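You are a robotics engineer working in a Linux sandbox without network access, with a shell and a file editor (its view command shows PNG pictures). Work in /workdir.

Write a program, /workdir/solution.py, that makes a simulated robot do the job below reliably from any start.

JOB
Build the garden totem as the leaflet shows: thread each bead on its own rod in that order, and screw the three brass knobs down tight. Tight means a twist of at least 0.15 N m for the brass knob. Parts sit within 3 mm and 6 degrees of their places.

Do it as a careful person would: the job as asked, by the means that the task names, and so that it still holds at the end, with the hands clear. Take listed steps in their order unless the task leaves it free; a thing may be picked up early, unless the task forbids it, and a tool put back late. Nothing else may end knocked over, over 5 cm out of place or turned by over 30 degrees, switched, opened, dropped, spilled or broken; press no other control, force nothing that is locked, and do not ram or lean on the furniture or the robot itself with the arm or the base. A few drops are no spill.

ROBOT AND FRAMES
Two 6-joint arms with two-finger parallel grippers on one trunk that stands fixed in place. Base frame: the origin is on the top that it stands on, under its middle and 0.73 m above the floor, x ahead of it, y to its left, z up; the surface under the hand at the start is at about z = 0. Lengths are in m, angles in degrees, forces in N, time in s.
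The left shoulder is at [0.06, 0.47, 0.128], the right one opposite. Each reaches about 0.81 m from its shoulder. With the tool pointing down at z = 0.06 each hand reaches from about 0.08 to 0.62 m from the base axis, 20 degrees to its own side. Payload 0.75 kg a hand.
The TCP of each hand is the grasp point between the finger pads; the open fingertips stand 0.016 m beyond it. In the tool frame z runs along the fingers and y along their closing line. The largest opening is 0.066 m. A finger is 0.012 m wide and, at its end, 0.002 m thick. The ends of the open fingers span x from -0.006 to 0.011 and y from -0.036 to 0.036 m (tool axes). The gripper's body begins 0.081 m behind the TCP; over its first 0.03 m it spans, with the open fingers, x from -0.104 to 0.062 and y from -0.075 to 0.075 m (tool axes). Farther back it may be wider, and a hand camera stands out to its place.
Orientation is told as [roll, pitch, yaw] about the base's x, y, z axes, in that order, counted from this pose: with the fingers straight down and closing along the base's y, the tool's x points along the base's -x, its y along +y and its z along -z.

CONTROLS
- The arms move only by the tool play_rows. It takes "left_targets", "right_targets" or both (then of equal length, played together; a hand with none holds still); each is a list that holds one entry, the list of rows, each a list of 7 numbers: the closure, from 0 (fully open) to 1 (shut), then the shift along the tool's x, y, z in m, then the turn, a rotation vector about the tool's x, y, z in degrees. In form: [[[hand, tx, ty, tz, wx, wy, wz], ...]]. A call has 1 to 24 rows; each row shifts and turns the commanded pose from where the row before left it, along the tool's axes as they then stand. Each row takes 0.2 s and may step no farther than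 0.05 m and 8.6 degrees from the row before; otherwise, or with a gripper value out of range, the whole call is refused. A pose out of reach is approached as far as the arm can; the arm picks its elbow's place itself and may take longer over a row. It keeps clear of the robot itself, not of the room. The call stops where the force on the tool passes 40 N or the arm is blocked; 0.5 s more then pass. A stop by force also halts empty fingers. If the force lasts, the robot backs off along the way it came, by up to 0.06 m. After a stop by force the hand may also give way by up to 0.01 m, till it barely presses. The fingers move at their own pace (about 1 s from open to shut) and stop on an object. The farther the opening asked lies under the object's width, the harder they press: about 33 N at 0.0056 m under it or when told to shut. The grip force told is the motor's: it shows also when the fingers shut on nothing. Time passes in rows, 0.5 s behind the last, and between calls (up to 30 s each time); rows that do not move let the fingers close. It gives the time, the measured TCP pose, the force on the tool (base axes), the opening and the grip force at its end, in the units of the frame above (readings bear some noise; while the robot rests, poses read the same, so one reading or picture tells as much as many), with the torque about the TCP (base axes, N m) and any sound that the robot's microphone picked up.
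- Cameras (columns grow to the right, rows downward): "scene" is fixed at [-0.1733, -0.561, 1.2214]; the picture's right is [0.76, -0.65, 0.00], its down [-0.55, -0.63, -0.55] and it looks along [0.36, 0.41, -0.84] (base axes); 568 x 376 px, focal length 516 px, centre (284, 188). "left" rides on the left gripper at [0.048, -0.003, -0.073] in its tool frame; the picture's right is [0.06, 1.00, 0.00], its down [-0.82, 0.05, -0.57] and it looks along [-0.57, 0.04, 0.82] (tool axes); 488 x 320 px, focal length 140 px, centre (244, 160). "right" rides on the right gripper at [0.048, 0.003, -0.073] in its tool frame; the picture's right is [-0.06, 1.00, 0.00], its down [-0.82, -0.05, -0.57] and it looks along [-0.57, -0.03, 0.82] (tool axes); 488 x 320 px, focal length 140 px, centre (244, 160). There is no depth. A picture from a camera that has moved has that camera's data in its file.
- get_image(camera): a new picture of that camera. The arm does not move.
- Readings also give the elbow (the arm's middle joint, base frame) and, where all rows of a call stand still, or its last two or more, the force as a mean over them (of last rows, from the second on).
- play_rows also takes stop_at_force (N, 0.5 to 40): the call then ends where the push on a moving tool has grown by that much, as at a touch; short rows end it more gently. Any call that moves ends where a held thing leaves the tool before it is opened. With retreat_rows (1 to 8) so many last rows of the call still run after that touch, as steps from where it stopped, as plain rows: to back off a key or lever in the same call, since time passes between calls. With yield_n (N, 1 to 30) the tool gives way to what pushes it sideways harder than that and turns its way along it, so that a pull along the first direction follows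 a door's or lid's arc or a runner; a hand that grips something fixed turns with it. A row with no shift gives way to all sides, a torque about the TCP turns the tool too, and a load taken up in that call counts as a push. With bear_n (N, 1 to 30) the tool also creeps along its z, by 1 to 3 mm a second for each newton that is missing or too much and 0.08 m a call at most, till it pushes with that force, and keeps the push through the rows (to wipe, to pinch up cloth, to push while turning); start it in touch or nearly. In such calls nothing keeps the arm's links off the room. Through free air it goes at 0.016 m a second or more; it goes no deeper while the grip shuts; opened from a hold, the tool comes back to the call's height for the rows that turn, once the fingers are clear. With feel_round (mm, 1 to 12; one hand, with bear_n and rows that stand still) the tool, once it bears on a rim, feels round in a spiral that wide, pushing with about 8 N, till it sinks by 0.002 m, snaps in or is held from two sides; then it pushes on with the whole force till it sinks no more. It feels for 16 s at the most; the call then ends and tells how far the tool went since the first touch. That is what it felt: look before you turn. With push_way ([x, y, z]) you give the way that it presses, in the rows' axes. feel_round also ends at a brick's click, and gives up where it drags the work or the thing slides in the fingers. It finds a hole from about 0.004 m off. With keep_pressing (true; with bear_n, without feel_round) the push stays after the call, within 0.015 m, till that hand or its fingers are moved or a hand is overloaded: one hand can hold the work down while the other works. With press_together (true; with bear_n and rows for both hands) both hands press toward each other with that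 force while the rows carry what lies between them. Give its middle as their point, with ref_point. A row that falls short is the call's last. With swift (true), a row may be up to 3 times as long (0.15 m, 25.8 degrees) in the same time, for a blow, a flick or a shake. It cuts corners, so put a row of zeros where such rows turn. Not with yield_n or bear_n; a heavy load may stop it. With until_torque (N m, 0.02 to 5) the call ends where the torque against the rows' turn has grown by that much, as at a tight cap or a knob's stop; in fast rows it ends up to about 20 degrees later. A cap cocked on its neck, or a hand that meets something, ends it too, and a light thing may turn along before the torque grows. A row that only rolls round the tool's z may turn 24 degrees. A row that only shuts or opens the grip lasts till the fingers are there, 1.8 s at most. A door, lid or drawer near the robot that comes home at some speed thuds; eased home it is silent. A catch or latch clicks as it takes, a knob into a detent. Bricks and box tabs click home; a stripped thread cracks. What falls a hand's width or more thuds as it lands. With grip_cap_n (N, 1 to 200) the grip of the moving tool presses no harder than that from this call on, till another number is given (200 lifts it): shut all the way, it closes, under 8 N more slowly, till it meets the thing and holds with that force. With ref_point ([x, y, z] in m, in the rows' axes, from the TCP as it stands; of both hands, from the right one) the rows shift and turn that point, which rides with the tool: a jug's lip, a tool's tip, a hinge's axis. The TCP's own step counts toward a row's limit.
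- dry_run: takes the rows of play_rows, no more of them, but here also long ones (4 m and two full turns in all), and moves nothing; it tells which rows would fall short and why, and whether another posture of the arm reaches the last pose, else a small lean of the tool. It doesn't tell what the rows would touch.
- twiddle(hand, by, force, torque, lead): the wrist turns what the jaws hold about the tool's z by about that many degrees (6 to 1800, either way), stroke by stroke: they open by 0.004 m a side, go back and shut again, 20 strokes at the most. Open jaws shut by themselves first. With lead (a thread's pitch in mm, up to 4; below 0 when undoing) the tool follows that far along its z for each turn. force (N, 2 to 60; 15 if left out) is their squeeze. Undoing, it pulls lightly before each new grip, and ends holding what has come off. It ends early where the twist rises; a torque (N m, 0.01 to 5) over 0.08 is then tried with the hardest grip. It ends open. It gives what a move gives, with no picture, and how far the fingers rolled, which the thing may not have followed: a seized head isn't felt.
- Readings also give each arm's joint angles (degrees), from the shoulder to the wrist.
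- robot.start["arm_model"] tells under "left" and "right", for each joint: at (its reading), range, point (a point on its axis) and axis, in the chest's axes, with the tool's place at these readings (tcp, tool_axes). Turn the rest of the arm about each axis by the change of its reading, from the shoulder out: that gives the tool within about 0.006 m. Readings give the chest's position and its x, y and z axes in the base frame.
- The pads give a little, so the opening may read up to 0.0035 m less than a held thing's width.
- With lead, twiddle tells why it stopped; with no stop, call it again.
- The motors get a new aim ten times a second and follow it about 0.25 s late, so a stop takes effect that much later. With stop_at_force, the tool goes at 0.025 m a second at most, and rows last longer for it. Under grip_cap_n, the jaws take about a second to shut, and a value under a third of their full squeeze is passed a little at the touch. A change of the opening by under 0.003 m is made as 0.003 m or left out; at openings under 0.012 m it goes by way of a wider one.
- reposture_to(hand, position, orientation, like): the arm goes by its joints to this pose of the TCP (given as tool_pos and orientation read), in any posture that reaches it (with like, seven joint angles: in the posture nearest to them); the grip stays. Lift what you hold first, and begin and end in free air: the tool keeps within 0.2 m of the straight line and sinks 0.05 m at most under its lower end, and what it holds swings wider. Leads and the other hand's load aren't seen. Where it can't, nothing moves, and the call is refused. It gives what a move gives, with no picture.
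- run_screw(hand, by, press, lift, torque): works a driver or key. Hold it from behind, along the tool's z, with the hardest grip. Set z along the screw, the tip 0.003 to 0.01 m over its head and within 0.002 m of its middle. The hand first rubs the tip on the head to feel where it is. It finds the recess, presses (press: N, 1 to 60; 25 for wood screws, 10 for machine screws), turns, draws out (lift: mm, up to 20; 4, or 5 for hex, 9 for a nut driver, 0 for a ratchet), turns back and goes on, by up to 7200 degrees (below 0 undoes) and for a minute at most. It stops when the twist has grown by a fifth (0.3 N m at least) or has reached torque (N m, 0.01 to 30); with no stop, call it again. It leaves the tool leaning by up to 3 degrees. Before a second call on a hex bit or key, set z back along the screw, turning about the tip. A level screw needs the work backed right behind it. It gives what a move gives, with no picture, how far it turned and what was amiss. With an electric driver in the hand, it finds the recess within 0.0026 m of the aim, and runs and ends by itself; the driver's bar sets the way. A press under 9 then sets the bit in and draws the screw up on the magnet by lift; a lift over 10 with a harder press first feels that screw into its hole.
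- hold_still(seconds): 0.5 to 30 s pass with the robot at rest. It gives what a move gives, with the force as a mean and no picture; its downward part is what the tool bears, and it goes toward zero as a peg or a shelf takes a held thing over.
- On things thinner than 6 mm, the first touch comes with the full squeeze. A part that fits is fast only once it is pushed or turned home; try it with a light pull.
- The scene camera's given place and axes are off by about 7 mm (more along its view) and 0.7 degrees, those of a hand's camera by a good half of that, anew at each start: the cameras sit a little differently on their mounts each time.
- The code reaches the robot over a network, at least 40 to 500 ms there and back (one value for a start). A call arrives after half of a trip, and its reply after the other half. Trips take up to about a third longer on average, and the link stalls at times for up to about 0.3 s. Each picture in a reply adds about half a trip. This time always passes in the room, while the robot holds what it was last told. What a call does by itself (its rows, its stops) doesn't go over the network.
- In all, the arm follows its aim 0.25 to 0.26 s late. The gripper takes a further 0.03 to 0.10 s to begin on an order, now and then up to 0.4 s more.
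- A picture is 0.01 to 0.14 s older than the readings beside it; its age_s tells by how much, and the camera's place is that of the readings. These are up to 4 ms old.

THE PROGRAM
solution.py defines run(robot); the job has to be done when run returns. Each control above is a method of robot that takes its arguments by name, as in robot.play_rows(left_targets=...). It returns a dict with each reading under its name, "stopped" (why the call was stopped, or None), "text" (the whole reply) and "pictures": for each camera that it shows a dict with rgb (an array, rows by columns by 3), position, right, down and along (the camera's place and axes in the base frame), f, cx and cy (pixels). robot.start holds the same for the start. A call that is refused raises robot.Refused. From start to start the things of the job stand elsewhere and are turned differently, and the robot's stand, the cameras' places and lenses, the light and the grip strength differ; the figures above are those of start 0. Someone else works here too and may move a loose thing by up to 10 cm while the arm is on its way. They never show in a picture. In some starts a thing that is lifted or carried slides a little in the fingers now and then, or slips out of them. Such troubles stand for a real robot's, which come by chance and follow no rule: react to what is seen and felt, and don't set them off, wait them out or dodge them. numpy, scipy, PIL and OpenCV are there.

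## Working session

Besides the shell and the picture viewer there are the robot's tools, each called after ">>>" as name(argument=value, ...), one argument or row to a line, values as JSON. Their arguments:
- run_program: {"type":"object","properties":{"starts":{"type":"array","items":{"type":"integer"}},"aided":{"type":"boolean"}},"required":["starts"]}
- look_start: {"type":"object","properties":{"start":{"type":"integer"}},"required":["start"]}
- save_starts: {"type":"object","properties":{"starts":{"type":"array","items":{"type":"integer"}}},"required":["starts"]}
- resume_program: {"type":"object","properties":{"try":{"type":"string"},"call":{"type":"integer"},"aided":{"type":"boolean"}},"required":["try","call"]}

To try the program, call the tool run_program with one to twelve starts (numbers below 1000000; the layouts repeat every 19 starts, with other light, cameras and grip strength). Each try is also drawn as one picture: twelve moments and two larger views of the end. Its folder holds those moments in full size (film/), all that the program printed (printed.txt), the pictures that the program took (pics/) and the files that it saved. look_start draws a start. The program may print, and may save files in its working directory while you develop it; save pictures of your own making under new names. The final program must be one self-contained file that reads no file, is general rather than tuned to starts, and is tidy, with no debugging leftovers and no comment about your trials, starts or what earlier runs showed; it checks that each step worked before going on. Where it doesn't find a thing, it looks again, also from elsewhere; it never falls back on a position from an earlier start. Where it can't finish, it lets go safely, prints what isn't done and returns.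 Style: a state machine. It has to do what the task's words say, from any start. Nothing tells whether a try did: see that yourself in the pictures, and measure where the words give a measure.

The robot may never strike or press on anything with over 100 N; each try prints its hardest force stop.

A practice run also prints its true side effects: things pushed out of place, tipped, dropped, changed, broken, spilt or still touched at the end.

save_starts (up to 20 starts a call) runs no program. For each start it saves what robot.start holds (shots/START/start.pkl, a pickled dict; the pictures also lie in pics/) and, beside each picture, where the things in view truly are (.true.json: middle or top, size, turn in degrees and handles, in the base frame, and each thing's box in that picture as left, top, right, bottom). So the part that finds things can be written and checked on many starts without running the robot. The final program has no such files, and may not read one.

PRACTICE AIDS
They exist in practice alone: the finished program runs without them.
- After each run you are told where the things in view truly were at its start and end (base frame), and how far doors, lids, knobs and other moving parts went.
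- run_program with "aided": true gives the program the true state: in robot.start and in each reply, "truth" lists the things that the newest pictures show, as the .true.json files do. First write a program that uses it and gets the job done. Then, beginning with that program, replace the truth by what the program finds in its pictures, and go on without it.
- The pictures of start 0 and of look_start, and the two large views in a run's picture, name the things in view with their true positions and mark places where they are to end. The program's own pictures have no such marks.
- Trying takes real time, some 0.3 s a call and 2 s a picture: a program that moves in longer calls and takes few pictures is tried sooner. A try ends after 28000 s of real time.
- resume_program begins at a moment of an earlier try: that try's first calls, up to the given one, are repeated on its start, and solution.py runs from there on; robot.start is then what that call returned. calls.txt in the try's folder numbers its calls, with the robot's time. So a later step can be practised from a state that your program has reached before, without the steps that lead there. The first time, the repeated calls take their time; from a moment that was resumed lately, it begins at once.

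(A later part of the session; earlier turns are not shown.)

```bash
cd /workdir; cat src/p5_plan.py; cat e4.py; grep -n "" runs/052_start87/trace.txt | sed -n '1,400p' | awk 'NR>60' | cut -c1-190 | head -90
```

```text
# ---------------------------------------------------------------------------------------------
# Planning poses and ways
# ---------------------------------------------------------------------------------------------

JOINT_RANGE = np.array([[-75.3, -95, 20, -120, 20, -165], [75.3, 66, 144, 120, 123.5, 165]]) * DEG
WRIST_RANGE = 260 * DEG                       # of the wrist's bend and roll together
AZIMUTHS = np.arange(24)[:, None] * 15 * DEG
HOVER = 0.006                                 # a part's height over a rod before it goes on
BACK_OFF = 0.06                               # how far from a grasp the hand stops to look

# Poses of the left hand, which the right hand mirrors: x, y, z, and azimuth and lean in degrees.
PARKED = (0.26, 0.45, 0.26, 0, 0)
TOUR = ((0.22, 0.30, 0.23, 0, 0), (0.39, 0.30, 0.23, 0, 0), (0.40, 0.12, 0.26, 0, 8),
        (0.26, 0.10, 0.26, 0, 0), (0.24, 0.14, 0.26, 35, 25), (0.28, 0.22, 0.23, 70, 35),
        (0.38, 0.18, 0.25, 105, 25), (0.40, 0.04, 0.26, 50, 20), (0.32, 0.30, 0.16, 60, 10),
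        (0.22, 0.33, 0.14, -50, 10))

# Boxes round the hand, in millimetres along the tool's axes: from x, |y|, z, to x, |y|, z, and the
# room that each has to keep. For the fingers, y counts from the pad.
FINGER_BOXES = np.array([[-4, 0, 10, 10, 4, 16, 1], [-8, 0, 0, 13, 8, 10, 2],
                         [-14, 0, -16, 16, 15, 0, 4], [-25, 0, -45, 21, 30, -16, 5],
                         [-30, 0, -80, 22, 38, -45, 5]]) / 1000
BODY_BOXES = np.array([[-37, 0, -105, 37, 40, -80, 6], [-37, 40, -105, 37, 78, -75, 7],
                       [37, 0, -115, 68, 25, -62, 7], [-122, 0, -145, 40, 35, -92, 8],
                       [-45, 0, -245, 45, 45, -145, 10]]) / 1000


def station(side, x, y, z, azimuth, lean):
    sign = SIDES[side]
    return inverse(side, np.array([x, sign * y, z]), hand_pose(-sign * azimuth * DEG, lean * DEG))


def hand_boxes(gap, load=None):
    boxes = np.r_[FINGER_BOXES + np.array([0, 1, 0, 0, 1, 0, 0]) * gap / 2, BODY_BOXES]
    if load is None:
        return boxes
    low, high = (load.position + sign * load.shape.extent(sign * load.axis) for sign in (-1, 1))
    return np.r_[boxes, [[low[0], 0, low[2], *high, 0.002]]]


def box_corners(boxes):
    picks = np.array(list(product((0, 3), (1, 4), (2, 5))))
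    return np.concatenate([boxes[:, picks], boxes[:, picks] * [1, -1, 1]], 1)


def backwards(axes):
    """The direction from which the hand comes to a grasp: between its own axis and the vertical."""
    return unit(UP - axes[..., 2])


def upright(load):
    """Hand axes that stand a held part upright, one for each azimuth."""
    return turn(2, AZIMUTHS[:, 0]) @ swing(TOOL_DOWN @ load.axis, UP) @ TOOL_DOWN


@dataclass
class Plan:
    """A pose for one hand, with a part that it holds or is to hold at a point in the room."""
    cost: float
    side: str = None
    axes: np.ndarray = None
    point: np.ndarray = None
    load: Part = None
    gap: float = None         # the opening for which there is room
    on_rod: bool = False

    def __bool__(self):
        return bool(np.isfinite(self.cost))

    def joints(self, point):
        return inverse(self.side, point - self.axes @ self.load.position, self.axes, LEAST_BEND)

    @property
    def way_out(self):
        return BACK_OFF * backwards(self.axes)


def cheapest(plans):
    return min(plans, key=lambda plan: plan.cost, default=Plan(np.inf))


class Planner:
    """Chooses poses and ways that the arms reach and that keep clear of all in the scene.

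    In a tight place, slack gives up that much of the room that is otherwise kept.
    """

    def __init__(self, scene, arms, slack=0.0):
        self.scene, self.arms, self.base, self.slack = scene, arms, scene.base, slack
        self.tips = np.array([self.base.tip(rod) for rod in RODS])
        balls = [(*point, ROD_RADIUS) for rod in RODS
                 for point in np.linspace(self.base.top(rod), self.tips[rod] - ROD_RADIUS * UP, 14)]
        for part in scene.loose + self.base.parts:
            ring = max(part.shape.radius - part.shape.half, 0.003)
            balls += [(*point, part.shape.half)
                      for point in part.world(circle(ring, 0, int(ring / 0.0016) + 2))]
        self.balls = np.array(balls)

    def opening(self, part, spare):
        return min(WIDEST, 2 * part.shape.radius + max(spare - 2 * self.slack, 0.008))

    def headroom(self, points):
        """How far points are from the table and the slabs, the leaflet and the robot's stands."""
        x, y, z = np.moveaxis(points, -1, 0)
        up, across, off = np.moveaxis(self.scene.leaflet.local(points), -1, 0)
        sheet = np.maximum.reduce([off, abs(across) - SHEET_SIZE[1] / 2, up - SHEET_SIZE[0]])
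        beside = abs(y - self.scene.board.position[1]) - BOARD_SIZE[1] / 2
        shoulder = np.hypot(x - SHOULDERS["left"][0], abs(y) - SHOULDERS["left"][1])
        return np.minimum.reduce([
            z, self.scene.board.distance(points), self.base.distance(points), sheet - 0.004,
            np.maximum(0.13 - beside, z - 0.06), np.hypot(x, y) - 0.06,
            np.maximum(shoulder - 0.07, z - 0.2)])

    def tip_room(self, positions, axes, gap):
        corners = box_corners(hand_boxes(gap)[:1])[0]
        return self.headroom(positions[..., None, :] + corners @ np.swapaxes(axes, -1, -2)).min(-1)

    def room(self, side, joints, gap, load=None):
        """For each pose, the spare room round each piece of the hand and round the forearm."""
        positions, axes = forward(side, joints)
        boxes = hand_boxes(gap, load)
        corners = positions[:, None] + box_corners(boxes).reshape(-1, 3) @ np.swapaxes(axes, 1, 2)
        fixed = self.headroom(corners).reshape(len(joints), len(boxes), 16).min(2)

        local = (self.balls[:, :3] - positions[:, None]) @ axes
        local[..., 1] = abs(local[..., 1])
        pose, ball = np.nonzero((abs(local - [-0.03, 0, -0.09]) < [0.125, 0.11, 0.16]).all(2))
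        near = local[pose, ball, None]
        outside = np.maximum(np.maximum(boxes[:, :3] - near, near - boxes[:, 3:6]), 0)
        loose = np.full(fixed.shape, 0.06)
        np.minimum.at(loose, pose, np.linalg.norm(outside, axis=2) - self.balls[ball, 3:])

        wrists = positions - HAND * axes[..., 2]
        along = (turn(2, joints[:, 0]) @ turn(1, joints[:, 1] + joints[:, 2]))[..., 2]
        apart = np.linspace(wrists, wrists - FOREARM * along, 11)[:, :, None] - self.tips
        apart[..., 2] = np.maximum(apart[..., 2], 0)
        rods = np.linalg.norm(apart, axis=3).min((0, 2)) - 0.055
        return np.c_[fixed - boxes[:, 6], loose - boxes[:, 6], rods] + self.slack

    def strain(self, side, joints):
        """A cost that grows towards the ends of the joints' ranges and is infinite beyond them."""
        q, elbow = joints - self.arms[side].calibration.joints.value, joints[..., 2]
        inside = ((q > JOINT_RANGE[0]) & (q < JOINT_RANGE[1])).all(-1)
        inside &= (q[..., 4] + abs(q[..., 5]) < WRIST_RANGE) & (elbow > JOINT_RANGE[0, 2])
        cost = 0.5 * np.exp((JOINT_RANGE[0, 2] - elbow) / (10 * DEG))
        return np.where(inside, cost + 0.03 * q[..., 5] ** 2 + 0.1 * q[..., 3] ** 2, np.inf)

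    def assess(self, side, positions, axes, way_out, gap, cost, load=None, most=120):
        """Add the costs of poses, and of the way out of them, to what they cost so far."""
        stops = [inverse(side, positions + share * way_out, axes) for share in (0, 0.5, 1)]
        cost = cost + np.maximum(self.strain(side, stops[0]), self.strain(side, stops[2]))
        order = np.argsort(cost)[:np.isfinite(cost).sum()]
        for first in range(0, len(order), most):
            batch = order[first:first + most]
            if cost[batch[0]] > cost[order[:first]].min(initial=np.inf) + 1:
                cost[order[first:]] = np.inf
                break
            for joints in stops if np.any(way_out) else stops[:1]:
                room = self.room(side, joints[batch], gap, load)
                crowding = 0.15 * np.exp(-np.maximum(room, 0) / 0.004).sum(1)
                cost[batch] += np.where(room.min(1, initial=1) < 0, np.inf, crowding)
                batch = batch[np.isfinite(cost[batch])]
        return cost

    def route(self, arm, goal):
        """The corners of a short and clear way to these joint angles."""
        side, legs = arm.side, {}

        def lifts(joints):
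            position, axes = forward(side, joints)
            low, high = (position + UP * max(level - position[2], 0.02) for level in (0.13, 0.25))
            inward = high + 0.2 * (SHOULDERS[side] - position) * [1, 1, 0] + 0.02 * UP
            swung = joints - [0, 18 * DEG, 0, 0, 0, 0]
            return [*inverse(side, np.array([low, high, inward]), axes, 15 * DEG), swung]

        def leg(a, b):
            if (a, b) not in legs:
                steps = step_count(side, nodes[a], nodes[b], 0.015, 7 * DEG)
                path = np.linspace(nodes[a], nodes[b], int(steps) + 2)
                room = self.room(side, path, arm.gap, arm.load).min(1)
                cost = 0.15 + 0.02 * steps + np.exp(-room / 0.004)[1:-1].sum()
                legs[a, b] = cost if room.min() > min(ends.min(), 0) - 0.002 else np.inf
            return legs[a, b]

        nodes = [arm.joints, *lifts(arm.joints), goal, *lifts(goal), station(side, *PARKED)]
        ends = self.room(side, np.array([arm.joints, goal]), arm.gap, arm.load)
        usable = np.isfinite(self.strain(side, np.array(nodes)))
        ways = ([], [1], [2], [1, 2], [3], [1, 3], [4], [1, 4])
        best, best_cost = None, np.inf
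        for hub, out, back in product(([], [10]), ways, ways):
            vias = out + hub + [via + 5 for via in back[::-1]]
            cost = 0 if usable[vias].all() else np.inf
            for a, b in zip([0] + vias, vias + [5]):
                cost += leg(a, b) if cost + 0.15 + len(hub) < best_cost else np.inf
            if cost < best_cost:
                best, best_cost = vias + [5], cost
        if best is None:
            raise Interrupted("there is no clear way")
        return [nodes[k] for k in best]

    def viewpoint(self, arm, points, near, taken=(), steep=1.0):
        """Joint angles for a close picture of the first point that shows the others as well.

        The camera keeps away from the views already taken, and the pose keeps to the joint angles
        near; steep says how much it is to look from above.
        """
        poses = hand_pose(AZIMUTHS, np.array([-12, 0, 15, 30]) * DEG).reshape(-1, 3, 3)
        spots = np.array(list(product((-70, -35, 0, 30, 45), (-50, 0, 50), (40, 65, 110)))) / 1000
        positions = points[0] - (spots @ np.swapaxes(poses, 1, 2)).reshape(-1, 3)
        axes, view = np.repeat(poses, len(spots), 0), arm.last_view()
        seen = view.sees(view.from_tool((points - positions[:, None]) @ axes), view.bare, 0)
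        sight = positions + axes @ arm.calibration.camera_position - points[0]
        cost = (4 * (1 - seen.mean(1)) + np.linalg.norm(sight, axis=1) / 0.07
                + steep * angle_between(sight, UP)
                + 0.6 * np.linalg.norm(inverse(arm.side, positions, axes) - near, axis=1))
        for other in taken:
            cost += 3 * np.exp(-angle_between(sight, other.position - points[0]) / 0.5)
        cost[~seen[:, 0] | (positions[:, 2] < 0.06)] = np.inf
        cost = self.assess(arm.side, positions, axes, 0.0, arm.gap + 0.01, cost, arm.load)
        if not np.isfinite(cost.min()):
            raise Interrupted("there is no place to look from")
        return inverse(arm.side, positions[cost.argmin()], axes[cost.argmin()])

    def screwing(self, side, tip, margin=0.003):
        """A pose for turning a knob on a tip or a margin beside it: upright, or nearly so."""
        leans = np.r_[[0 * UP], circle(1.5 * DEG, 0, 8), circle(3 * DEG, 0, 8)]
        axes = Rotation.from_rotvec(leans).as_matrix() @ hand_pose(-SIDES[side], 0)
        joints = inverse(side, tip + circle(margin, 0.024, 8), axes[:, None])
        cost = self.strain(side, joints).max(1) + np.linalg.norm(leans, axis=1) / DEG
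        return Plan(cost.min(), side, axes[cost.argmin()])

    def reaches(self, base, margin):
        """Whether each rod that lacks its knob has an arm that can screw there, with a margin."""
        return all(any(self.screwing(side, base.tip(rod), margin) for side in SIDES)
                   for rod in RODS if KNOB not in base.stacks[rod])

    def screwing_side(self, rod):
        plan = cheapest(self.screwing(side, self.tips[rod]) for side in SIDES)
        return plan.side if plan else None

    def mounting(self, side, load, rod):
        """The best pose in which to let a held part go on its rod."""
        slant, half, top = angle_between(load.axis, -UP), load.shape.half, self.base.top(rod)
        axes = self.base.level @ upright(load)
        if load.kind == KNOB:
            axes = swing(-UP, self.screwing(side, self.tips[rod]).axes[:, 2]) @ axes
            true = slant < 6 * DEG and abs(load.position[0]) < 0.003 and load.position[2] > 0
            falls, allowed = np.array([THREAD]), true and side == self.screwing_side(rod)
        else:
            highest = max(np.linalg.norm(self.tips[rod] - top) - 0.02, 0.003)
            falls = np.minimum([0.003, 0.018, 0.03, 0.04, 0.05, 0.057, 0.064], highest)
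            allowed = slant < 38 * DEG
        if not allowed:
            return Plan(np.inf)
        axes, falls = np.tile(axes, (len(falls), 1, 1)), np.repeat(falls, len(AZIMUTHS))
        points = top + np.outer(falls + half, self.base.axes[:, 2])
        positions, gap = points - axes @ load.position, self.opening(load, 0.009)
        joints = inverse(side, positions, axes)
        detour = np.linalg.norm(joints - self.arms[side].joints, axis=1)
        if load.kind == KNOB:                 # the wrist is wound back for a long first stroke
            detour = 7 * abs(joints[:, 5] + 140 * DEG)
        way_out = self.tips[rod] + (HOVER + half) * UP - points
        cost = self.assess(side, positions, axes, way_out, gap,
                           (falls / 0.06) ** 2 + (slant / (25 * DEG)) ** 2 + 0.15 * detour)
        return Plan(cost.min(), side, axes[cost.argmin()], points[cost.argmin()], load, gap, True)

    def spots(self, shape, side, rod):
        """Free places on the board in this arm's reach, and how badly each suits the rod's arm."""
        board, balls = self.scene.board, self.balls
        points = grid(np.arange(0.14, 0.52, 0.02), np.arange(-0.4, 0.41, 0.02), board.position[2])
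        points = points.reshape(-1, 3)
        free = (np.linalg.norm(points[:, None, :2] - balls[:, :2], axis=2) - balls[:, 3]).min(1)
        free = np.minimum(free, -self.base.inside(points) - 0.02) - shape.radius
        reach, next_reach = (np.linalg.norm((points - SHOULDERS[arm])[:, :2], axis=1)
                             for arm in (side, self.screwing_side(rod) or side))
        cost = (2 * np.exp(-free / 0.02) + 9 * ramp(next_reach, 0.52, 0.62)
                + ramp(reach, 0.45, 0.7) + ramp(-reach, -0.32, -0.2))
        cramped = np.minimum(free, board.inside(points) - shape.radius) < 0.012
        cost[cramped | (reach > 0.68)] = np.inf
        best = np.argsort(cost)[:60:2]
        return points[best], cost[best]

    def relay(self, side, load, rod):
        """The best pose in which to stand a held part on the board, for a new grasp."""
        spots, spot_costs = self.spots(load.shape, side, rod)
        standing, gap = upright(load), self.opening(load, 0.01)
        slant = angle_between(load.axis, -UP)
        tilts = np.unique(np.minimum(np.array([0, 10, 20, 30, 75, 90, 100, 180]) * DEG, slant))
        eases = np.outer(tilts, unit(np.cross(standing[..., 2], -UP))).reshape(-1, 3)
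        axes = Rotation.from_rotvec(eases).as_matrix() @ np.tile(standing, (len(tilts), 1, 1))
        axes = axes[axes[:, 2, 2] < -np.cos(55 * DEG)]
        tops = axes @ load.axis
        tilts = angle_between(tops, UP)
        towards = unit((SHOULDERS[side] - spots) * [1, 1, 0]) @ unit(tops * [1, 1, 0]).T
        lying = 4.5 - towards + 5 * (abs(tilts - 85 * DEG) > 20 * DEG)
        cost = spot_costs[:, None] + np.where(tilts < 40 * DEG, tilts / (15 * DEG), lying)
        points = (spots[:, None] + np.outer(load.shape.extent(-tops[:, 2]), UP)).reshape(-1, 3)
        axes = np.tile(axes, (len(spots), 1, 1))
        clear = self.tip_room(points - axes @ load.position, axes, gap)
        points[:, 2] += np.maximum(0.0025 - clear, 0.0005)
        cost = self.assess(side, points - axes @ load.position, axes, BACK_OFF * backwards(axes),
                           gap, cost.ravel() + 3)
        return Plan(cost.min(), side, axes[cost.argmin()], points[cost.argmin()], load, gap)

    def delivery(self, side, load, rod):
        return self.mounting(side, load, rod) or self.relay(side, load, rod)

    def grasps(self, side, part):
        """One hand's best grasp for each way in which the part may come to lie in it."""
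        top = part.axis * (-1 if part.shape.symmetric and part.axis[2] < 0 else 1)
        poses = hand_pose(AZIMUTHS, np.arange(-140, 141, 7) * DEG).reshape(-1, 3, 3)
        axes = turn(2, np.arctan2(top[1], top[0])) @ turn(1, angle_between(top, UP)) @ poses
        axes = np.r_[axes, poses] if part.tilt > 8 * DEG else axes
        axes = axes[axes[:, 2, 2] < -np.cos(52 * DEG)]
        tops = top @ axes
        tops *= np.where(part.shape.symmetric & (tops[:, 2:] > 0), -1, 1)

        offsets = np.outer(np.linspace(0.004, 0.0135, 11), UP)
        offsets = offsets[5:] if part.kind == KNOB else offsets + [0.003, 0, 0]
        gap, places = self.opening(part, 0.018), part.position - offsets @ np.swapaxes(axes, 1, 2)
        clear = np.minimum(*(self.tip_room(places, axes[:, None], width)
                             for width in (gap, 2 * part.shape.radius)))
        clear = clear + self.slack > min(part.shape.half / 4, 0.003)
        offsets = offsets[clear.argmax(1)]
        cost = (np.where(clear.any(1), 0, np.inf) + 0.7 * ramp(offsets[:, 2], 0.009, 0.0135)
                + 6 * abs(tops[:, 1]) + abs(axes[:, 2, 1]) + 0.8 * angle_between(tops, -UP)
                + 0.3 * (1 + axes[:, 2, 2]))
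        positions = part.position - (axes @ offsets[..., None])[..., 0]
        cost = self.assess(side, positions, axes, BACK_OFF * backwards(axes), gap, cost, most=400)
        best = {}
        for k in np.argsort(cost)[:np.isfinite(cost).sum()]:
            best.setdefault(tuple((tops[k] * 9).round()), k)
        loads = {k: Part(part.kind, offsets[k], tops[k]) for k in best.values()}
        return [Plan(cost[k], side, axes[k], part.position, load, gap) for k, load in loads.items()]

    def grasp(self, part, rod, shunned=()):
        """The grasp that gets a part best to its rod; it differs from shunned ones if it can."""
        plans = [plan for side in SIDES for plan in self.grasps(side, part)]
        for plan, other in product(plans, shunned):
            plan.cost += 2 * np.exp(-np.linalg.norm(plan.axes - other.axes) / 0.4
                                    - np.linalg.norm(plan.point - other.point) / 0.03)
        best = Plan(np.inf)
        for plan in sorted(plans, key=lambda plan: plan.cost)[:18]:
            if plan.cost < best.cost:
                plan.cost += self.delivery(plan.side, plan.load, rod).cost
                best = cheapest([best, plan])
        return best

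    def pull(self):
        """A grip on an end rod, and a short pull on it that brings all rods within reach."""
        base, load, pulls = self.base, Part(KNOB, [0.003, 0, 0.005]), []
        loose = self.balls[base.inside(self.balls[:, :3]) < 0]
        for length, rod, azimuth in product(np.arange(0.01, 0.13, 0.01), (0, 2), AZIMUTHS[:, 0]):
            pull = length * turn(2, azimuth)[:, 0]
            moved = base.dragged(rod, pull)
            sliding = self.scene.board.inside(np.r_[base.far_feet(rod), moved.far_feet(rod)])
            room = (-moved.inside(loose[:, :3]) - loose[:, 3]).min(initial=1)
            bare = self.tips[rod, 2] - base.top(rod)[2] > 0.037
            if bare and min(sliding.min(), room) > 0.004 and self.reaches(moved, 0.021):
                pulls.append((length + 0.06 * np.exp(-room / 0.02), rod, pull))
        axes = hand_pose(AZIMUTHS, np.array([25, 35, 43, 50]) * DEG).reshape(-1, 3, 3)
        for _, rod, pull in sorted(pulls, key=lambda option: option[0]):
            point, plans = base.top(rod) + 0.022 * UP, []
            positions = point - axes @ load.position
            for side in SIDES:
                cost = self.strain(side, inverse(side, positions + 1.2 * pull + 0.03 * UP, axes))
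                cost = self.assess(side, positions, axes, BACK_OFF * backwards(axes), 0.024, cost)
                plans.append(Plan(cost.min(), side, axes[cost.argmin()], point, load, 0.024))
            if cheapest(plans):
                return cheapest(plans), rod, pull
        raise Interrupted("the base cannot be pulled within reach")
from rp import *
import zlib,types
np.set_printoptions(precision=1,suppress=True)
sys.modules['solution']=sys.modules['snapshots']=T
class U(pickle.Unpickler):
    def find_class(s,m,n):
        return getattr(T,n) if hasattr(T,n) and isinstance(getattr(T,n),type) and not m.startswith(('numpy','collections','types')) else super().find_class(m,n)
import io
def snap(run,call):
    name,blob=pickle.load(open(f'/workdir/runs/{run}/snap.pkl','rb'))[call]
    d,name,cur=U(io.BytesIO(zlib.decompress(blob))).load()
    j=Job.__new__(Job);j.tries=0;j.blind=[];j.__dict__.update(d);return j
if __name__=='__main__':
    j=snap('031_start45',150)
    P=j.planner;a=j.arm
    print(a.side,a.joints/DEG,a.pose[0]*1000,a.gap,P.room(a.side,a.joints[None],a.gap)*1000,P.strain(a.side,a.joints))
    plan=j.best_plan(lambda p:p.grasp(j.part,j.rod,j.shunned));g=plan.joints(plan.point+plan.way_out)
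    print(g/DEG,P.room(a.side,g[None],a.gap)*1000)
    try: print(np.array(P.route(a,g))/DEG)
    except Interrupted as e: print(e)
    print([t*1000 for t in P.tips])
61:     centre [-0.1 1.3 0.7]
62:     move [ 0.3 1.2 -0.3]
63:inspect t345 c158 p51 cpu25 rod 1 blue barrel #1
64:     fit_load 0.56 [3. 0.1 4.5] tilt -2 (was [ 2. -0.  5.8] 0) gap 29.0
65:     best_plan left cost 1.4 lean 2 slant 2 rod True at [235.  25.9 118.6] gap 39
66:aim t345 c159 p52 cpu25 rod 1 blue barrel #1
67:     fit_load 0.56 [3.1 0.1 4.4] tilt -2 (was [3. 0.1 4.5] -2) gap 29.0
68:     follow_base True 0.65 [-0.6 -0.8 -0.3] [ 0.1  0.2 -0.1]
69:     follow_rod True 0.40 [-0.1 0.1 -0. ] tip [234.7 24.7 190. ]
70:     best_plan left cost 1.4 lean 2 slant 2 rod True at [234.5 24.8 118.2] gap 39
71:thread t350 c161 p53 cpu25 rod 1 blue barrel #1
72:     move [ 0.8 0.4 -0.2]
73:     centre [-0.4 -0.4 6.1]
74:     move [-0.2 0.9 3.9]
75:release t361 c167 p53 cpu25 rod 1 blue barrel #1
76:     move [-0.4 0.4 0.1]
77:     move [ 0.8 0.6 -0.1]
78:verify t371 c170 p53 cpu25 rod 1 blue barrel #1
79:     follow_base True 0.49 [-1. -0.9 0.6] [-1.   0.   0.2]
80:     topmost 0.47 [ 0.7 -0.2 1.4]
81:approach t374 c172 p54 cpu25 rod 2 brown round #1
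82:     best_plan left cost 0.9 lean 0 slant 1 rod False at [281.2 271.8 26.7] gap 53
83:     follow_part True 0.44 [-0.2 -1.1 -0.8] at [281. 270.7 25.9]
84:grasp t381 c175 p55 cpu26 rod 2 brown round #1
85:     move [-0.5 0.3 0. ]
86:     centre [-0.5 0.3 0. ]
87:     move [-0.6 1.1 -1. ]
88:inspect t391 c178 p55 cpu26 rod 2 brown round #1
89:     fit_load 0.33 [1.5 0.2 4.8] tilt 0 (was [2.1 0. 4.7] 0) gap 33.8
90:     best_plan left cost 0.7 lean 1 slant 0 rod True at [287.5 83.6 95. ] gap 44
91:aim t391 c179 p56 cpu26 rod 2 brown round #1
92:     fit_load 0.34 [1.7 0.1 4.5] tilt 0 (was [1.5 0.2 4.8] 0) gap 33.8
93:     follow_base True 0.54 [0.3 0.6 0.2] [-0.   0.1 -0.2]
94:     follow_rod True 0.38 [ 0.1 -0. -0. ] tip [288.3 83.1 168.2]
95:     best_plan left cost 0.7 lean 0 slant 0 rod True at [288.1 83.1 95.6] gap 44
96:thread t395 c181 p57 cpu26 rod 2 brown round #1
97:     move [ 0.5 -0.1 1.4]
98:     centre [ 0.5 -0.1 7.4]
99:     move [0.6 0.2 1.4]
100:release t404 c184 p57 cpu26 rod 2 brown round #1
101:     move [ 0.3 -0.  0.2]
102:     move [-0.3 -0.2 -0.9]
103:verify t413 c187 p57 cpu26 rod 2 brown round #1
104:     follow_base True 0.49 [-0.9 -0.5 0.2] [ 0.7  0.3 -0. ]
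105:     topmost 0.51 [ 0.4 -0.6 -0.7]
106:approach t415 c189 p58 cpu26 rod 0 white round #1
107:     best_plan right cost 3.4 lean 35 slant 35 rod False at [ 197.6 -396.5  13.8] gap 53
108:     follow_part True 0.48 [0.1 2.7 0.3] at [ 197.7 -393.9  14.1]
109:grasp t430 c195 p59 cpu26 rod 0 white round #1
110:     move [-0.8 1.2 -0.2]
111:     centre [-0.8 1.2 -0.2]
112:     move [-1.7 1.1 -0.8]
113:inspect t440 c198 p59 cpu26 rod 0 white round #1
114:     fit_load 0.36 [2.4 0.2 6.2] tilt -35 (was [2.7 0. 7. ] -35) gap 33.8
115:     best_plan right cost 2.5 lean 36 slant 35 rod True at [178.5 -35.3 90.2] gap 44
116:aim t440 c199 p60 cpu27 rod 0 white round #1
117:     fit_load 0.30 [ 3.6 -0.1 7.7] tilt -35 (was [2.4 0.2 6.2] -35) gap 33.8
118:     follow_base True 0.65 [ 1.4 2. -0. ] [ 0.  -0.   0.7]
119:     follow_rod True 0.19 [-0.  0.2 -0. ] tip [180.3 -33.2 162.2]
120:     best_plan right cost 2.3 lean 35 slant 35 rod True at [180.3 -33.2 90.4] gap 44
121:thread t450 c202 p61 cpu27 rod 0 white round #1
122:     move [0.6 1.6 0.4]
123:     centre [ 0.3 -0.5 3.2]
124:     move [-0.2 2.5 4.4]
125:release t461 c207 p61 cpu27 rod 0 white round #1
126:     move [-0.4 3.5 3.3]
127:     move [ 3.4 -0.1 -0.4]
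128:verify t470 c210 p61 cpu27 rod 0 white round #1
129:     follow_base True 0.46 [-0.2 -0.9 -0.4] [-0.1  0.  -0.4]
130:     topmost 0.73 [-0.6 -0.4 1.4]
131:approach t472 c212 p62 cpu27 rod 1 yellow disc #1
132:     best_plan right cost 1.3 lean 7 slant 7 rod False at [ 418. -173.4  20.7] gap 66
133:     follow_part True 0.70 [-0.2 0.6 -0.8] at [ 417.8 -172.7  19.9]
134:grasp t479 c215 p63 cpu27 rod 1 yellow disc #1
135:     move [-0.3 -0.5 0.3]
136:     centre [-0.3 -0.5 0.3]
137:     move [-0.4 0.2 -0.8]
138:inspect t488 c218 p63 cpu27 rod 1 yellow disc #1
139:     fit_load 0.54 [ 3.  0. 10.3] tilt -7 (was [ 2.3 -0. 10.7] -7) gap 51.2
140:     best_plan right cost 0.6 lean 7 slant 7 rod True at [233.9 25.4 105.6] gap 61
141:aim t488 c219 p64 cpu27 rod 1 yellow disc #1
142:     fit_load 0.64 [ 3.1 0.1 10.1] tilt -7 (was [ 3.  0. 10.3] -7) gap 51.2
143:     follow_base True 0.58 [-0.3 0.1 0. ] [-0.3 -0.1 -0.3]
144:     follow_rod True 0.30 [ 0.3 0.2 -0. ] tip [233.8 26.5 190.3]
145:     best_plan right cost 0.8 lean 7 slant 7 rod True at [233.9 26. 106. ] gap 61
146:thread t493 c221 p65 cpu28 rod 1 yellow disc #1
147:     move [-0.7 1.  0.5]
148:     centre [-1.1 -2.2 5.6]
149:     move [-1.  0.  3.3]
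150:release t507 c228 p65 cpu28 rod 1 yellow disc #1
```

```bash
cd /workdir; cat src/p3_scene.py; cat src/dev.py
```

```text
# ---------------------------------------------------------------------------------------------
# Finding the things on the table
# ---------------------------------------------------------------------------------------------

GLAZES = ("green", "blue", "brown", "yellow", "white")
FLAT = [0.05, 0.05, 0.0007, 0.3 * DEG, 0.3 * DEG, 0.1]     # spreads of a part that sits flat
FREE = [0.05, 0.05, 0.006, 0.4, 0.4, 0.4]                  # and of one that may lie anyhow
SEEN = 0.3                                                 # agreement that shows a thing is there


def grid(xs, ys, height):
    return np.stack([*np.meshgrid(xs, ys, indexing="ij"), np.full((len(xs), len(ys)), height)], -1)


def learn_wood(views):
    """Take each camera's colour for the board, whose middle lies straight ahead of the robot."""
    points = grid(np.arange(0.24, 0.44, 0.01), np.arange(-0.3, 0.31, 0.01), BOARD_SIZE[2])
    for calibration in {view.calibration for view in views}:
        colours = [view.sample(view.project(points)[0])[view.sees(points, view.bare, 0)]
                   for view in views if view.calibration is calibration]
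        logs = np.log(np.concatenate(colours) + 4)
        light = logs.mean(1, keepdims=True)
        calibration.wood = np.median(logs - light, 0) + np.median(light)


def blobs(view):
    """Patches of a part's size in a glaze that stands out, as (glaze, pixel, height)."""
    tint = view.tint(cv2.GaussianBlur(view.rgb, (0, 0), 0.6))
    for glaze in GLAZES[:-1]:
        mask = ((MATERIALS[glaze](*tint) > 0.5) & (view.bare < 0)).astype(np.uint8)
        for outline in cv2.findContours(mask, cv2.RETR_EXTERNAL, cv2.CHAIN_APPROX_SIMPLE)[0]:
            moments = cv2.moments(cv2.convexHull(outline))
            if moments["m00"] >= 6:
                pixel = np.array([moments["m10"], moments["m01"]]) / moments["m00"]
                depth = view.project(view.on_level(pixel, 0.023))[1]
                area = moments["m00"] * (depth / view.focal) ** 2 / np.linalg.norm(view.rays(pixel))
                if 0.012 < 2 * np.sqrt(area / np.pi) < 0.07:
                    yield glaze, pixel, 0.023


def holes(view):
    """Dark pits in a bare clay face, as (the glaze round it or else "barrel", pixel, height)."""
    light = cv2.GaussianBlur(np.log(view.rgb[..., 0] + 20), (0, 0), 0.8)
    pits = (light == cv2.erode(light, np.ones((7, 7)))) & (view.bare < 0)
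    pits &= cv2.blur(light, (9, 9)) - light > 0.08
    for pixel in np.argwhere(pits)[:, ::-1].astype(float):
        rings = view.on_level(pixel, 0.031) + [circle(0.0075, 0), circle(0.015, -0.003)]
        face, body = np.moveaxis(view.tint(view.sample(view.project(rings)[0])), 1, 0)
        depth = np.sort(face[2])[1] - view.tint(view.sample(pixel[None, None]))[2].item()
        if depth > 0.25 and MATERIALS["wood"](*face).mean() > 0.4:
            share, glaze = max((MATERIALS[glaze](*body).mean(), glaze) for glaze in GLAZES)
            yield glaze if share > 0.4 else "barrel", pixel, 0.031


def sightings(view):
    return [(word, pixel, height) for word, pixel, height in (*blobs(view), *holes(view))
            if within_sight(view, view.on_level(pixel, height))]


def within_sight(view, point):
    sight = view.position - point
    return np.linalg.norm(sight) < 0.48 and unit(sight)[2] > 0.45 and -0.1 < point[0] < 0.8


def align_views(views):
    """A first calibration: the joint offsets that bring all sightings of a part together."""
    seen = [(view, word, pixel, height) for view in views for word, pixel, height in sightings(view)
            if view.on_level(pixel, height)[0] < 0.47]
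    alike = np.array([[a[0] is not b[0] and a[1] == b[1] for b in seen] for a in seen])
    calibrations = list(dict.fromkeys(view.calibration for view in views))
    stiffness = np.concatenate([c.joints.spread for c in calibrations]) ** -2.0
    for blur in np.geomspace(0.02, 0.004, 10):
        motions = {view: joint_twists(view.calibration.side, view.joints) for view in views}
        points, jacobian = np.zeros((len(seen), 2)), np.zeros((len(seen), 2, len(stiffness)))
        for k, (view, _, pixel, height) in enumerate(seen):
            point, ray = view.on_level(pixel, height), view.rays(pixel)
            moves = motions[view][:3] + np.cross(motions[view][3:].T, point).T
            slot = 6 * calibrations.index(view.calibration)
            points[k] = point[:2]
            jacobian[k, :, slot:slot + 6] = moves[:2] - np.outer(ray[:2] / ray[2], moves[2])
        bonds = alike * np.exp(-np.sum((points[:, None] - points) ** 2, 2) / (2 * blur ** 2))
        bonds /= np.sqrt(np.outer(bonds.sum(1) + 1, bonds.sum(1) + 1)) * blur ** 2
        springs = np.diag(bonds.sum(1)) - bonds
        pull = -stiffness * np.concatenate([c.joints.value for c in calibrations])
        matrix = np.diag(stiffness)
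        for axis in range(2):
            matrix += jacobian[:, axis].T @ springs @ jacobian[:, axis]
            pull -= jacobian[:, axis].T @ springs @ points[:, axis]
        for calibration, step in zip(calibrations, np.linalg.solve(matrix, pull).reshape(-1, 6)):
            calibration.joints.shift(step)
        for view in views:
            view.place()


def overlay(views, points, material):
    """How well each point of a grid suits a material, mostly by the nearest views of it."""
    total, weights = 0, 1e-3
    for view in views:
        weight = view.sees(points, view.bare, 0) / np.sum((points - view.position) ** 2, -1) ** 2
        suits = MATERIALS[material](*view.tint(view.sample(view.project(points)[0])))
        total, weights = total + weight * suits, weights + weight
    return (total / weights).astype(np.float32)


def find_rectangle(views, material, size, height):
    """The place and axes of the level rectangle that best stands out as this material."""
    cell = 0.005
    points = grid(np.arange(0.05, 0.62, cell), np.arange(-0.55, 0.55, cell), height)
    suits = overlay(views, points, material)
    span = np.arange(-int(size[1] / cell * 0.7), int(size[1] / cell * 0.7) + 1) * cell
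    best = []
    for yaw in np.arange(-90, 90, 4) * DEG:
        outside = (abs(grid(span, span, 0) @ turn(2, yaw)) - size / 2)[..., :2].max(-1)
        inner, rim = outside < 0, (outside >= 0) & (outside < 0.025)
        kernel = (inner / inner.sum() - rim / rim.sum()).astype(np.float32)
        match = cv2.filter2D(suits, -1, kernel, borderType=cv2.BORDER_REPLICATE)
        best.append((match.max(), yaw, match.argmax()))
    _, yaw, cell_index = max(best)
    return points.reshape(-1, 3)[cell_index], turn(2, yaw)


def best_views(views, point, count):
    """Near views that show a point, from directions as different as there are."""
    views = [view for view in views if within_sight(view, point)
             and view.sees(point + circle(0.015, 0, 4), view.bare, 0).all()]
    chosen = []

    def cost(view):
        sight = view.position - point
        repeats = sum(np.exp(-angle_between(sight, c.position - point) / 0.3) for c in chosen)
        return np.linalg.norm(sight) * (1 + repeats)

    while views and len(chosen) < count:
        chosen.append(min(views, key=cost))
        views.remove(chosen[-1])
    return chosen


def seeds(views, base):
    """Places at which several sightings agree, each with a word of the kinds it may be."""
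    seen = {}
    for view in views:
        for word, pixel, height in sightings(view):
            height += BASE_SIZE[2] * (base.inside(view.on_level(pixel, height + BASE_SIZE[2])) > 0)
            seen.setdefault(word, []).append(view.on_level(pixel, height)[:2])
    for word, points in seen.items():
        points = np.array(points)
        while len(points):
            apart = np.linalg.norm(points[:, None] - points, axis=2)
            middle = np.exp(-(apart / 0.008) ** 2).sum(1).argmax()
            group = points[apart[middle] < 0.011]
            place = np.r_[group.mean(0), 0.02]
            if len(group) >= min(2, len(best_views(views, place, 3)) / 2):
                yield word, place
            points = points[apart[middle] > 0.019]


def lying_axes(kind):
    """The ways other than flat in which a kind may come to rest."""
    ways = ([(45, range(0, 360, 60)), (90, range(0, 360, 60)), (135, range(0, 360, 60)), (180, [0])]
            if kind == KNOB else [(35, range(0, 360, 90)), (90, range(0, 180, 45))])
    return [turn(2, azimuth * DEG) @ turn(1, tilt * DEG) @ UP
            for tilt, azimuths in ways for azimuth in azimuths]


class Scene:
    """Where everything is. Loose parts are those that still have to go on a rod."""

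    def __init__(self, views, stacks):
        learn_wood(views)
        adjust([Fingers(np.zeros(3))], views[::2], (20, 10, 5), calibrate=True)
        for view in views:
            view.place()
        align_views(views)
        place, axes = find_rectangle(views, "wood", BOARD_SIZE, BOARD_SIZE[2])
        self.board = Board(place, axes, [0.02, 0.02, 0, 0, 0, 0.05])
        adjust([self.board], views, (6, 3))
        leaflets = [self.try_leaflet(across, views[::2]) for across in (-0.06, -0.02, 0.02, 0.06)]
        self.leaflet = max(leaflets, key=lambda leaflet: agreement(leaflet, views[::2]))
        self.loose, self.mistakes = [], []
        self.find_base(views, stacks)
        self.find_parts(views)
        self.refine(views)

    def try_leaflet(self, across, views):
        """Fit the leaflet, which stands behind the board, from a guess of how far to the left."""
        leaflet = Leaflet(self.board.world(BOARD_SIZE * [0.5, 0, -1] + [0.04, across, 0]),
                          self.board.axes @ turn(1, SHEET_LEAN - np.pi / 2),
                          [0.02, 0.03, 0.001, 0.003, 0.01, 0.06])
        adjust([leaflet], views, (14, 8, 5, 3))
        return leaflet

    def refine(self, views):
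        """Fit all things and both calibrations together."""
        beads = [part for part in self.loose if part.kind != KNOB]
        adjust([self.board, self.base, *beads, Fingers(np.zeros(3))], views, (4, 3, 2),
               self.bodies(), calibrate=True)
        adjust([self.leaflet], views, (3, 2), self.bodies())
        for part in self.loose:
            self.settle(part, best_views(views, part.position, 5))

    def missing(self, view):
        """The kinds that are neither loose nor on a rod, nor in the hand that took this view."""
        known = [part.kind for part in [*self.loose, view.load] if part] + sum(self.base.stacks, [])
        return list((Counter(BEADS + [KNOB] * len(LEAFLET)) - Counter(known)).elements())

    def bodies(self, without=None):
        return [body for body in [self.base, *self.loose] if body is not without]

    def ground(self, point):
        return max(self.board.ground(point), self.base.ground(point))

    def find_base(self, views, stacks):
        """Look for the base, and tell its front by the label."""
        height = BOARD_SIZE[2] + BASE_SIZE[2]
        base = Base(*find_rectangle(views, "slate", BASE_SIZE, height), [[] for _ in RODS])
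        adjust([base], views, (5, 3))
        label = grid(np.linspace(0.027, 0.038, 4), np.linspace(-0.04, 0.04, 12), 0)
        back, front = (overlay(views, base.world(label * sign), "dark").mean() for sign in (1, -1))
        self.base = Base(base.position, base.axes @ turn(2, np.pi * (front > back)), stacks)

    def follow_base(self, views):
        """Fit the base anew near where it stood; False, and no change, if it is not found there."""
        fits, others = [], self.bodies(without=self.base)
        for x, y, yaw in [(0, 0, 0), *product((-0.007, 0.007), (-0.007, 0.007), (-0.07, 0.07))]:
            base = self.base.levelled()
            base.shift(np.array([x, y, 0, 0, 0, yaw]))
            for reaches in ((9, 5), (3, 2)):
                adjust([base], views, reaches, [base, *others])
            fits.append((agreement(base, views, [base, *others]), base))
            if fits[-1][0] > 1.5 * SEEN:
                break
        score, base = max(fits, key=lambda fit: fit[0])
        self.base = base if score > SEEN else self.base
        return score > SEEN

    def follow_rod(self, rod, view):
        """Move the base by the little that brings a rod's end to where a close view shows it."""
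        end = Rod(self.base, rod, [0.001, 0.001, 0.0002, 0, 0, 0])
        adjust([end], [view], (2, 2), [self.base])
        self.base.position = self.base.position + end.position - self.base.tip(rod)
        return agreement(end, [view], [self.base]) > SEEN / 2

    def topmost(self, rod, view, rise=0.0, doubt=0.004):
        """The part that a rod should bear last, about so far above its seat, as a view shows it."""
        seated = self.base.threaded(rod)[-1]
        rest = Base(self.base.position, self.base.axes, self.base.stacks)
        rest.stacks[rod] = rest.stacks[rod][:-1]
        view = view.behind([rest] if seated.kind != KNOB else [])
        part = Part(seated.kind, seated.position + rise * UP, UP, [0.001, 0.001, doubt, 0, 0, 0])
        adjust([part], [view], (8, 4, 2))
        near = np.linalg.norm(part.position - seated.position - rise * UP) < 0.008
        return part if near and agreement(part, [view]) > 0.8 * SEEN else None

    def on_thread(self, knob, rod, view):
        """Whether a knob that was pulled at sits right over a rod's beads, lifted or not."""
        gap, fits = knob.mouth - self.base.top(rod) - 0.004 * UP, []
        for lift in (0 * UP, gap):
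            beads = [Part(bead.kind, bead.position + lift, UP, [0.002, 0.002, 0.004, 0, 0, 0])
                     for bead in self.base.threaded(rod)[-2:]]
            wide = max(beads, key=lambda bead: bead.shape.radius)
            adjust([wide], [view], (6, 3, 2), beads)
            astray = np.linalg.norm(gap - lift - wide.value[:3])
            fits.append((agreement(wide, [view], beads), astray))
        score, astray = max(fits)
        return score > SEEN and astray < 0.0065

    def try_part(self, kind, place, axis, views, close=False):
        """Fit one kind at a place; gives the merit of the fit, and the part."""
        part = Part(kind, place, axis, FREE[:3] + [0, 0, 0])
        part.position[2] = self.ground(place) + part.shape.extent(-axis[2])
        adjust([part], views, (10, 5) if close else ())
        part.loosen(FREE)
        adjust([part], views, (4, 3, 2))
        clearance = part.position[2] - part.shape.extent(-part.axis[2])
        resting = -0.006 < clearance < max(self.ground(place), BOARD_SIZE[2]) + 0.008
        near = np.hypot(*(part.position - place)[:2]) < 0.02
        return merit(part, views) if resting and near else -np.inf, part

    def find_parts(self, views, lying=True):
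        """Look for the kinds that are missing, and take the best fits as loose parts."""
        wanted, tried = self.missing(views[-1]), []
        views = [view.behind(self.base.parts) for view in views]

        def overlaps(place, radius):
            return any(np.hypot(*(place - part.position)[:2]) < 0.7 * (radius + part.shape.radius)
                       for part in self.loose)

        places = [(word, place, best_views(views, place, 3))
                  for word, place in seeds(views, self.base)
                  if self.leaflet.local(place)[2] > 0 or abs(self.leaflet.local(place)[1]) > 0.22]
        for upright, enough in ((True, 0.07), (False, -0.005))[:1 + lying]:
            for (word, place, near), kind in product(places, sorted(set(wanted))):
                suits = word in kind.replace("brass", "yellow")
                if suits and near and not overlaps(place, 0.005):
                    tried += [self.try_part(kind, place, axis, near)
                              for axis in ([UP] if upright else lying_axes(kind))]
            tried.sort(key=lambda trial: -trial[0] * (1 - 0.2 * ramp(trial[1].tilt, 0.3, 0.8)))
            for score, part in tried:
                mistaken = any(kind == part.kind and np.linalg.norm(place - part.position) < 0.01
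                               for kind, place in self.mistakes) and score < 0.05
                if (score > enough and part.kind in wanted and not mistaken
                        and not overlaps(part.position, part.shape.radius)):
                    wanted.remove(part.kind)
                    self.loose.append(part)
                    self.settle(part, best_views(views, part.position, 5))

    def settle(self, part, views, reaches=(3, 2)):
        """Set a part flat on what it stands on if it is nearly so, and fit it again."""
        edge = min(abs(slab.inside(part.position)) for slab in (self.board, self.base))
        flat = part.tilt < (25 if edge > part.shape.radius else 8) * DEG
        if flat:
            part.axes = np.eye(3)
            part.position = np.r_[part.position[:2], self.ground(part.position) + part.shape.half]
        part.loosen(FLAT if flat else FREE)
        adjust([part], views, reaches, self.bodies(without=part))

    def follow_part(self, part, views):
        """Fit a loose part anew from where it lay; False, and no change, if it is not there."""
        before = copy(part)
        part.loosen(FLAT if part.tilt < 2 * DEG else [0.05, 0.05, 0.001, 0.05, 0.05, 0.05])
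        adjust([part], views, (8, 4, 2), self.bodies(without=part))
        found = agreement(part, views, self.bodies(without=part)) > 0.7 * SEEN
        if not found:
            part.position, part.axes = before.position, before.axes
        return found

    def recognise(self, part, views):
        """Learn from close views how a part lies; if it is not there, it is loose no more."""
        views = [view.behind(self.base.parts) for view in views]
        score, best = max((self.try_part(part.kind, part.position, axis, views, close=True)
                           for axis in [UP, part.axis, *lying_axes(part.kind)]),
                          key=lambda trial: trial[0])
        if score == -np.inf or agreement(best, views) < 0.8 * SEEN:
            self.loose.remove(part)
            self.mistakes.append((part.kind, part.position))
            return False
        part.position, part.axes = best.position, best.axes
        self.settle(part, views)
        return True

    def in_doubt(self, part, views):
        """Whether views that should show a loose part well fail to."""
        views, others, trial = best_views(views, part.position, 3), self.bodies(part), copy(part)
        if evidence(part, views, others)[1] < 4 * part.shape.radius:
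            return False
        trial.loosen([0.004, 0.004, 0.001, 0, 0, 0])
        adjust([trial], views, (4, 2), others)
        return agreement(trial, views, others) < SEEN / 2

    def review(self, views, thorough=False):
        """Look for the parts that are missing or not where they were; True if any was found."""
        doubted = [part for part in self.loose if self.in_doubt(part, views)]
        self.loose = [part for part in self.loose if part not in doubted]
        count = len(self.loose)
        if self.missing(views[-1]):
            self.find_parts(views, lying=thorough)
        found = len(self.loose) > count
        for part in doubted:
            self.loose += [part] if part.kind in self.missing(views[-1]) else []
        return found


# ======================= development wrappers =======================
import pickle, time, traceback, copy as _copy
cv2.setNumThreads(1)
np.set_printoptions(precision=1, suppress=True, linewidth=200)
LOG = []
_print = print
TRACE = open("trace.txt", "w")
def trace_line(*a): _print(*a, file=TRACE, flush=True)
def print(*a):
    trace_line(*a); _print("t%.0f p%d" % (CUR["time"], CUR["pics"]), *a)
CUR = {"state": None, "job": None, "pics": 0, "calls": 0, "time": 0, "truth": None}
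_note = Arm.note
def note(self, reply):
    CUR["calls"] += 1; CUR["time"] = reply["time"]; CUR["gf"] = max(CUR.get("gf", 0), reply[self.side + "_gripper_force"])
    heard = [l for l in reply["text"].split("\n") if "heard" in l]
    if heard or reply.get("stopped"): (trace_line if "torque grew" in str(reply.get("stopped")) else print)("    !", CUR["time"], heard, str(reply.get("stopped"))[:110])
    return _note(self, reply)
Arm.note = note
def look(self):
    r = self.robot.get_image(camera=self.side)
    self.picture = r["pictures"][self.side]
    view = self.last_view(); self.reading = view.reading
    CUR["pics"] += 1; CUR["calls"] += 1; CUR["truth"] = r.get("truth")
    job = CUR["job"]
    LOG.append(dict(n=CUR["pics"], call=CUR["calls"], state=CUR["state"], side=self.side, gap=self.gap, truth=r.get("truth"), rod=job.rod,
                    picture={k: v for k, v in self.picture.items() if k != "rgb"},
                    blob=pickle.dumps(pack(job))))
    return view
Arm.look = look
def pk(b):
    return None if b is None else (getattr(b, "kind", None), b.position, b.axes)
def pack(job):
    s = job.scene
    d = dict(load=pk(job.arm.load), part=pk(job.part), cal={k: (a.calibration.joints.value, a.calibration.mount.value, a.calibration.wood, a.calibration.camera_position, a.calibration.camera_axes) for k, a in job.arms.items()})
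    if s: d.update(board=pk(s.board), leaflet=pk(s.leaflet), base=pk(s.base), stacks=s.base.stacks, loose=[pk(p) for p in s.loose])
    return d
def mm(v): return str((np.asarray(v) * 1000).round(1)).replace("  ", " ")
def wrap(cls, name, show):
    f = getattr(cls, name) if cls else globals()[name]
    def g(*a, **k):
        r = f(*a, **k)
        t = show(r, *a, **k)
        if t: trace_line("    ", name, t)
        return r
    setattr(cls, name, g) if cls else globals().__setitem__(name, g)
_agreement = agreement
def inroom(load, v):
    p = Part(load.kind, v.from_tool(load.position), v.tool_axes @ load.axis); p.held = True; return p
def agreement(*a, **k):
    CUR["agree"] = r = _agreement(*a, **k); return r
wrap(None, "fit_load", lambda r, v: "%.2f %s tilt %.0f (was %s %.0f) gap %.1f" % (_agreement(inroom(r, v), [v]) if r else 0, r and mm(r.position), np.arctan2(r.axis[0], -r.axis[2]) / DEG if r else 0, mm(v.load.position), np.arctan2(v.load.axis[0], -v.load.axis[2]) / DEG, v.gap * 1000))
wrap(Scene, "follow_base", lambda r, s, v: "%s %.2f %s %s" % (r, CUR["agree"], mm(s.base.value[:3]), s.base.value[3:] / DEG))
_frod = Scene.follow_rod
def frod(s, rod, view):
    p = s.base.position; r = _frod(s, rod, view); trace_line("     follow_rod", r, "%.2f" % CUR["agree"], mm(s.base.position - p), "tip", mm(s.base.tip(rod))); return r
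Scene.follow_rod = frod
wrap(Scene, "topmost", lambda r, s, rod, v, *a: "%.2f %s" % (CUR["agree"], r and mm(r.position - s.base.threaded(rod)[-1].position)))
wrap(Scene, "on_thread", lambda r, s, k, rod, v: "%s %.2f %s" % (r, CUR["agree"], mm(k.mouth - s.base.top(rod))))
wrap(Scene, "follow_part", lambda r, s, p, v: "%s %.2f %s at %s" % (r, CUR["agree"], mm(p.value[:3]), mm(p.position)))
wrap(Scene, "recognise", lambda r, s, p, v: "%s %.2f %s tilt %.0f" % (r, _agreement(p, v), mm(p.position), p.tilt / DEG))
wrap(Scene, "in_doubt", lambda r, s, p, v: r and "%s %s %.2f" % (p.kind, mm(p.position), CUR["agree"]))
wrap(Scene, "review", lambda r, s, v, **k: r and "found; last %s %s" % (s.loose[-1].kind, mm(s.loose[-1].position)))
wrap(Arm, "feel_down", lambda r, a: mm(a.point(a.load.mouth) - CUR["job"].base.tip(CUR["job"].rod)))
wrap(Arm, "centre", lambda r, a, o, p, t: mm(a.point(o) - p))
wrap(Arm, "move", lambda r, a, o, p, *x, **k: CUR["state"] in ("thread", "release", "regrip", "put_down", "grasp", "shift_base", "catch_thread", "probe") and mm(a.point(o) - p))
wrap(Job, "best_plan", lambda r, j, t: "none" if not r else "%s cost %.1f lean %.0f slant %.0f rod %s at %s gap %.0f" % (r.side, r.cost, angle_between(r.axes[:, 2], -UP) / DEG, angle_between(r.load.axis, -UP) / DEG, r.on_rod, mm(r.point), r.gap * 1000))
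wrap(Arm, "roll", lambda r, a, x, *o, **k: CUR["state"] in ("screw", "tighten") and "%.0f -> %.0f twist %.2f gap %.1f" % (x / DEG, a.reading[5] / DEG, a.twist, a.gap * 1000))
STOP = RESUME = None
SNAP = {}
import zlib, base64, types
def snapshot(job, name):
    d = dict(job.__dict__); d.pop("robot"); d.pop("survey", None); arms = {}
    for k, a in job.arms.items():
        arms[k] = b = copy(a); b.robot = None; b.picture = dict(a.picture, rgb=np.zeros(a.picture["rgb"].shape, np.uint8))
    d["arms"], d["arm"] = arms, arms[job.arm.side]
    d["blind"] = [types.SimpleNamespace(position=v.position) for v in job.blind]
    return name, zlib.compress(pickle.dumps((d, name, dict(pics=CUR["pics"], calls=CUR["calls"]))), 1)
def run(robot):
    import sys
    if getattr(sys.modules.get(__name__), "Job", None) is not Job:
        sys.modules[__name__] = types.ModuleType("snapshots"); sys.modules[__name__].__dict__.update(globals())
    job = CUR["job"] = Job.__new__(Job) if RESUME else Job(robot)
    def state_wrap(name):
        f = getattr(Job, name)
        def g(self):
            CUR["state"] = name
            if name == "choose" and STOP and STOP(self): return None
            if self.scene: SNAP[CUR["calls"] - 2] = snapshot(self, name)
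            if name != "choose": trace_line("%s t%.0f c%d p%d cpu%.0f" % (name, CUR["time"], CUR["calls"] - 2, CUR["pics"], time.process_time()), "" if self.rod is None else "rod %d %s #%d" % (self.rod, self.base.stacks[self.rod][-1] if self.rod in self.unproved else self.wanted(self.rod), self.attempts[self.rod]))
            return f(self)
        g.__name__ = name
        setattr(Job, name, g)
    for name in STATES: state_wrap(name)
    try:
        if RESUME:
            d, name, cur = pickle.loads(zlib.decompress(base64.b64decode(RESUME)))
            d["robot"] = robot
            for a in d["arms"].values(): a.robot = robot
            job.tries, job.blind = 0, []; job.__dict__.update(d); CUR.update(cur); job.arm.note(robot.start); CUR["calls"] -= 1
            job.survey = getattr(job, name)
        job.run()
        print("END t%.0f c%d p%d cpu%.0f" % (CUR["time"], CUR["calls"], CUR["pics"], time.process_time()), job.tight, [len(s) for s in job.base.stacks], "grip", CUR["gf"])
    except Exception:
        print(traceback.format_exc())
    finally:
        pickle.dump(LOG, open("log.pkl", "wb")); pickle.dump(SNAP, open("snap.pkl", "wb"))
STATES = "survey choose search examine approach grasp inspect put_down aim thread release verify catch_thread probe screw regrip tighten recover finish shift_base".split()
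STATES = [s for s in STATES if hasattr(Job, s)]
```

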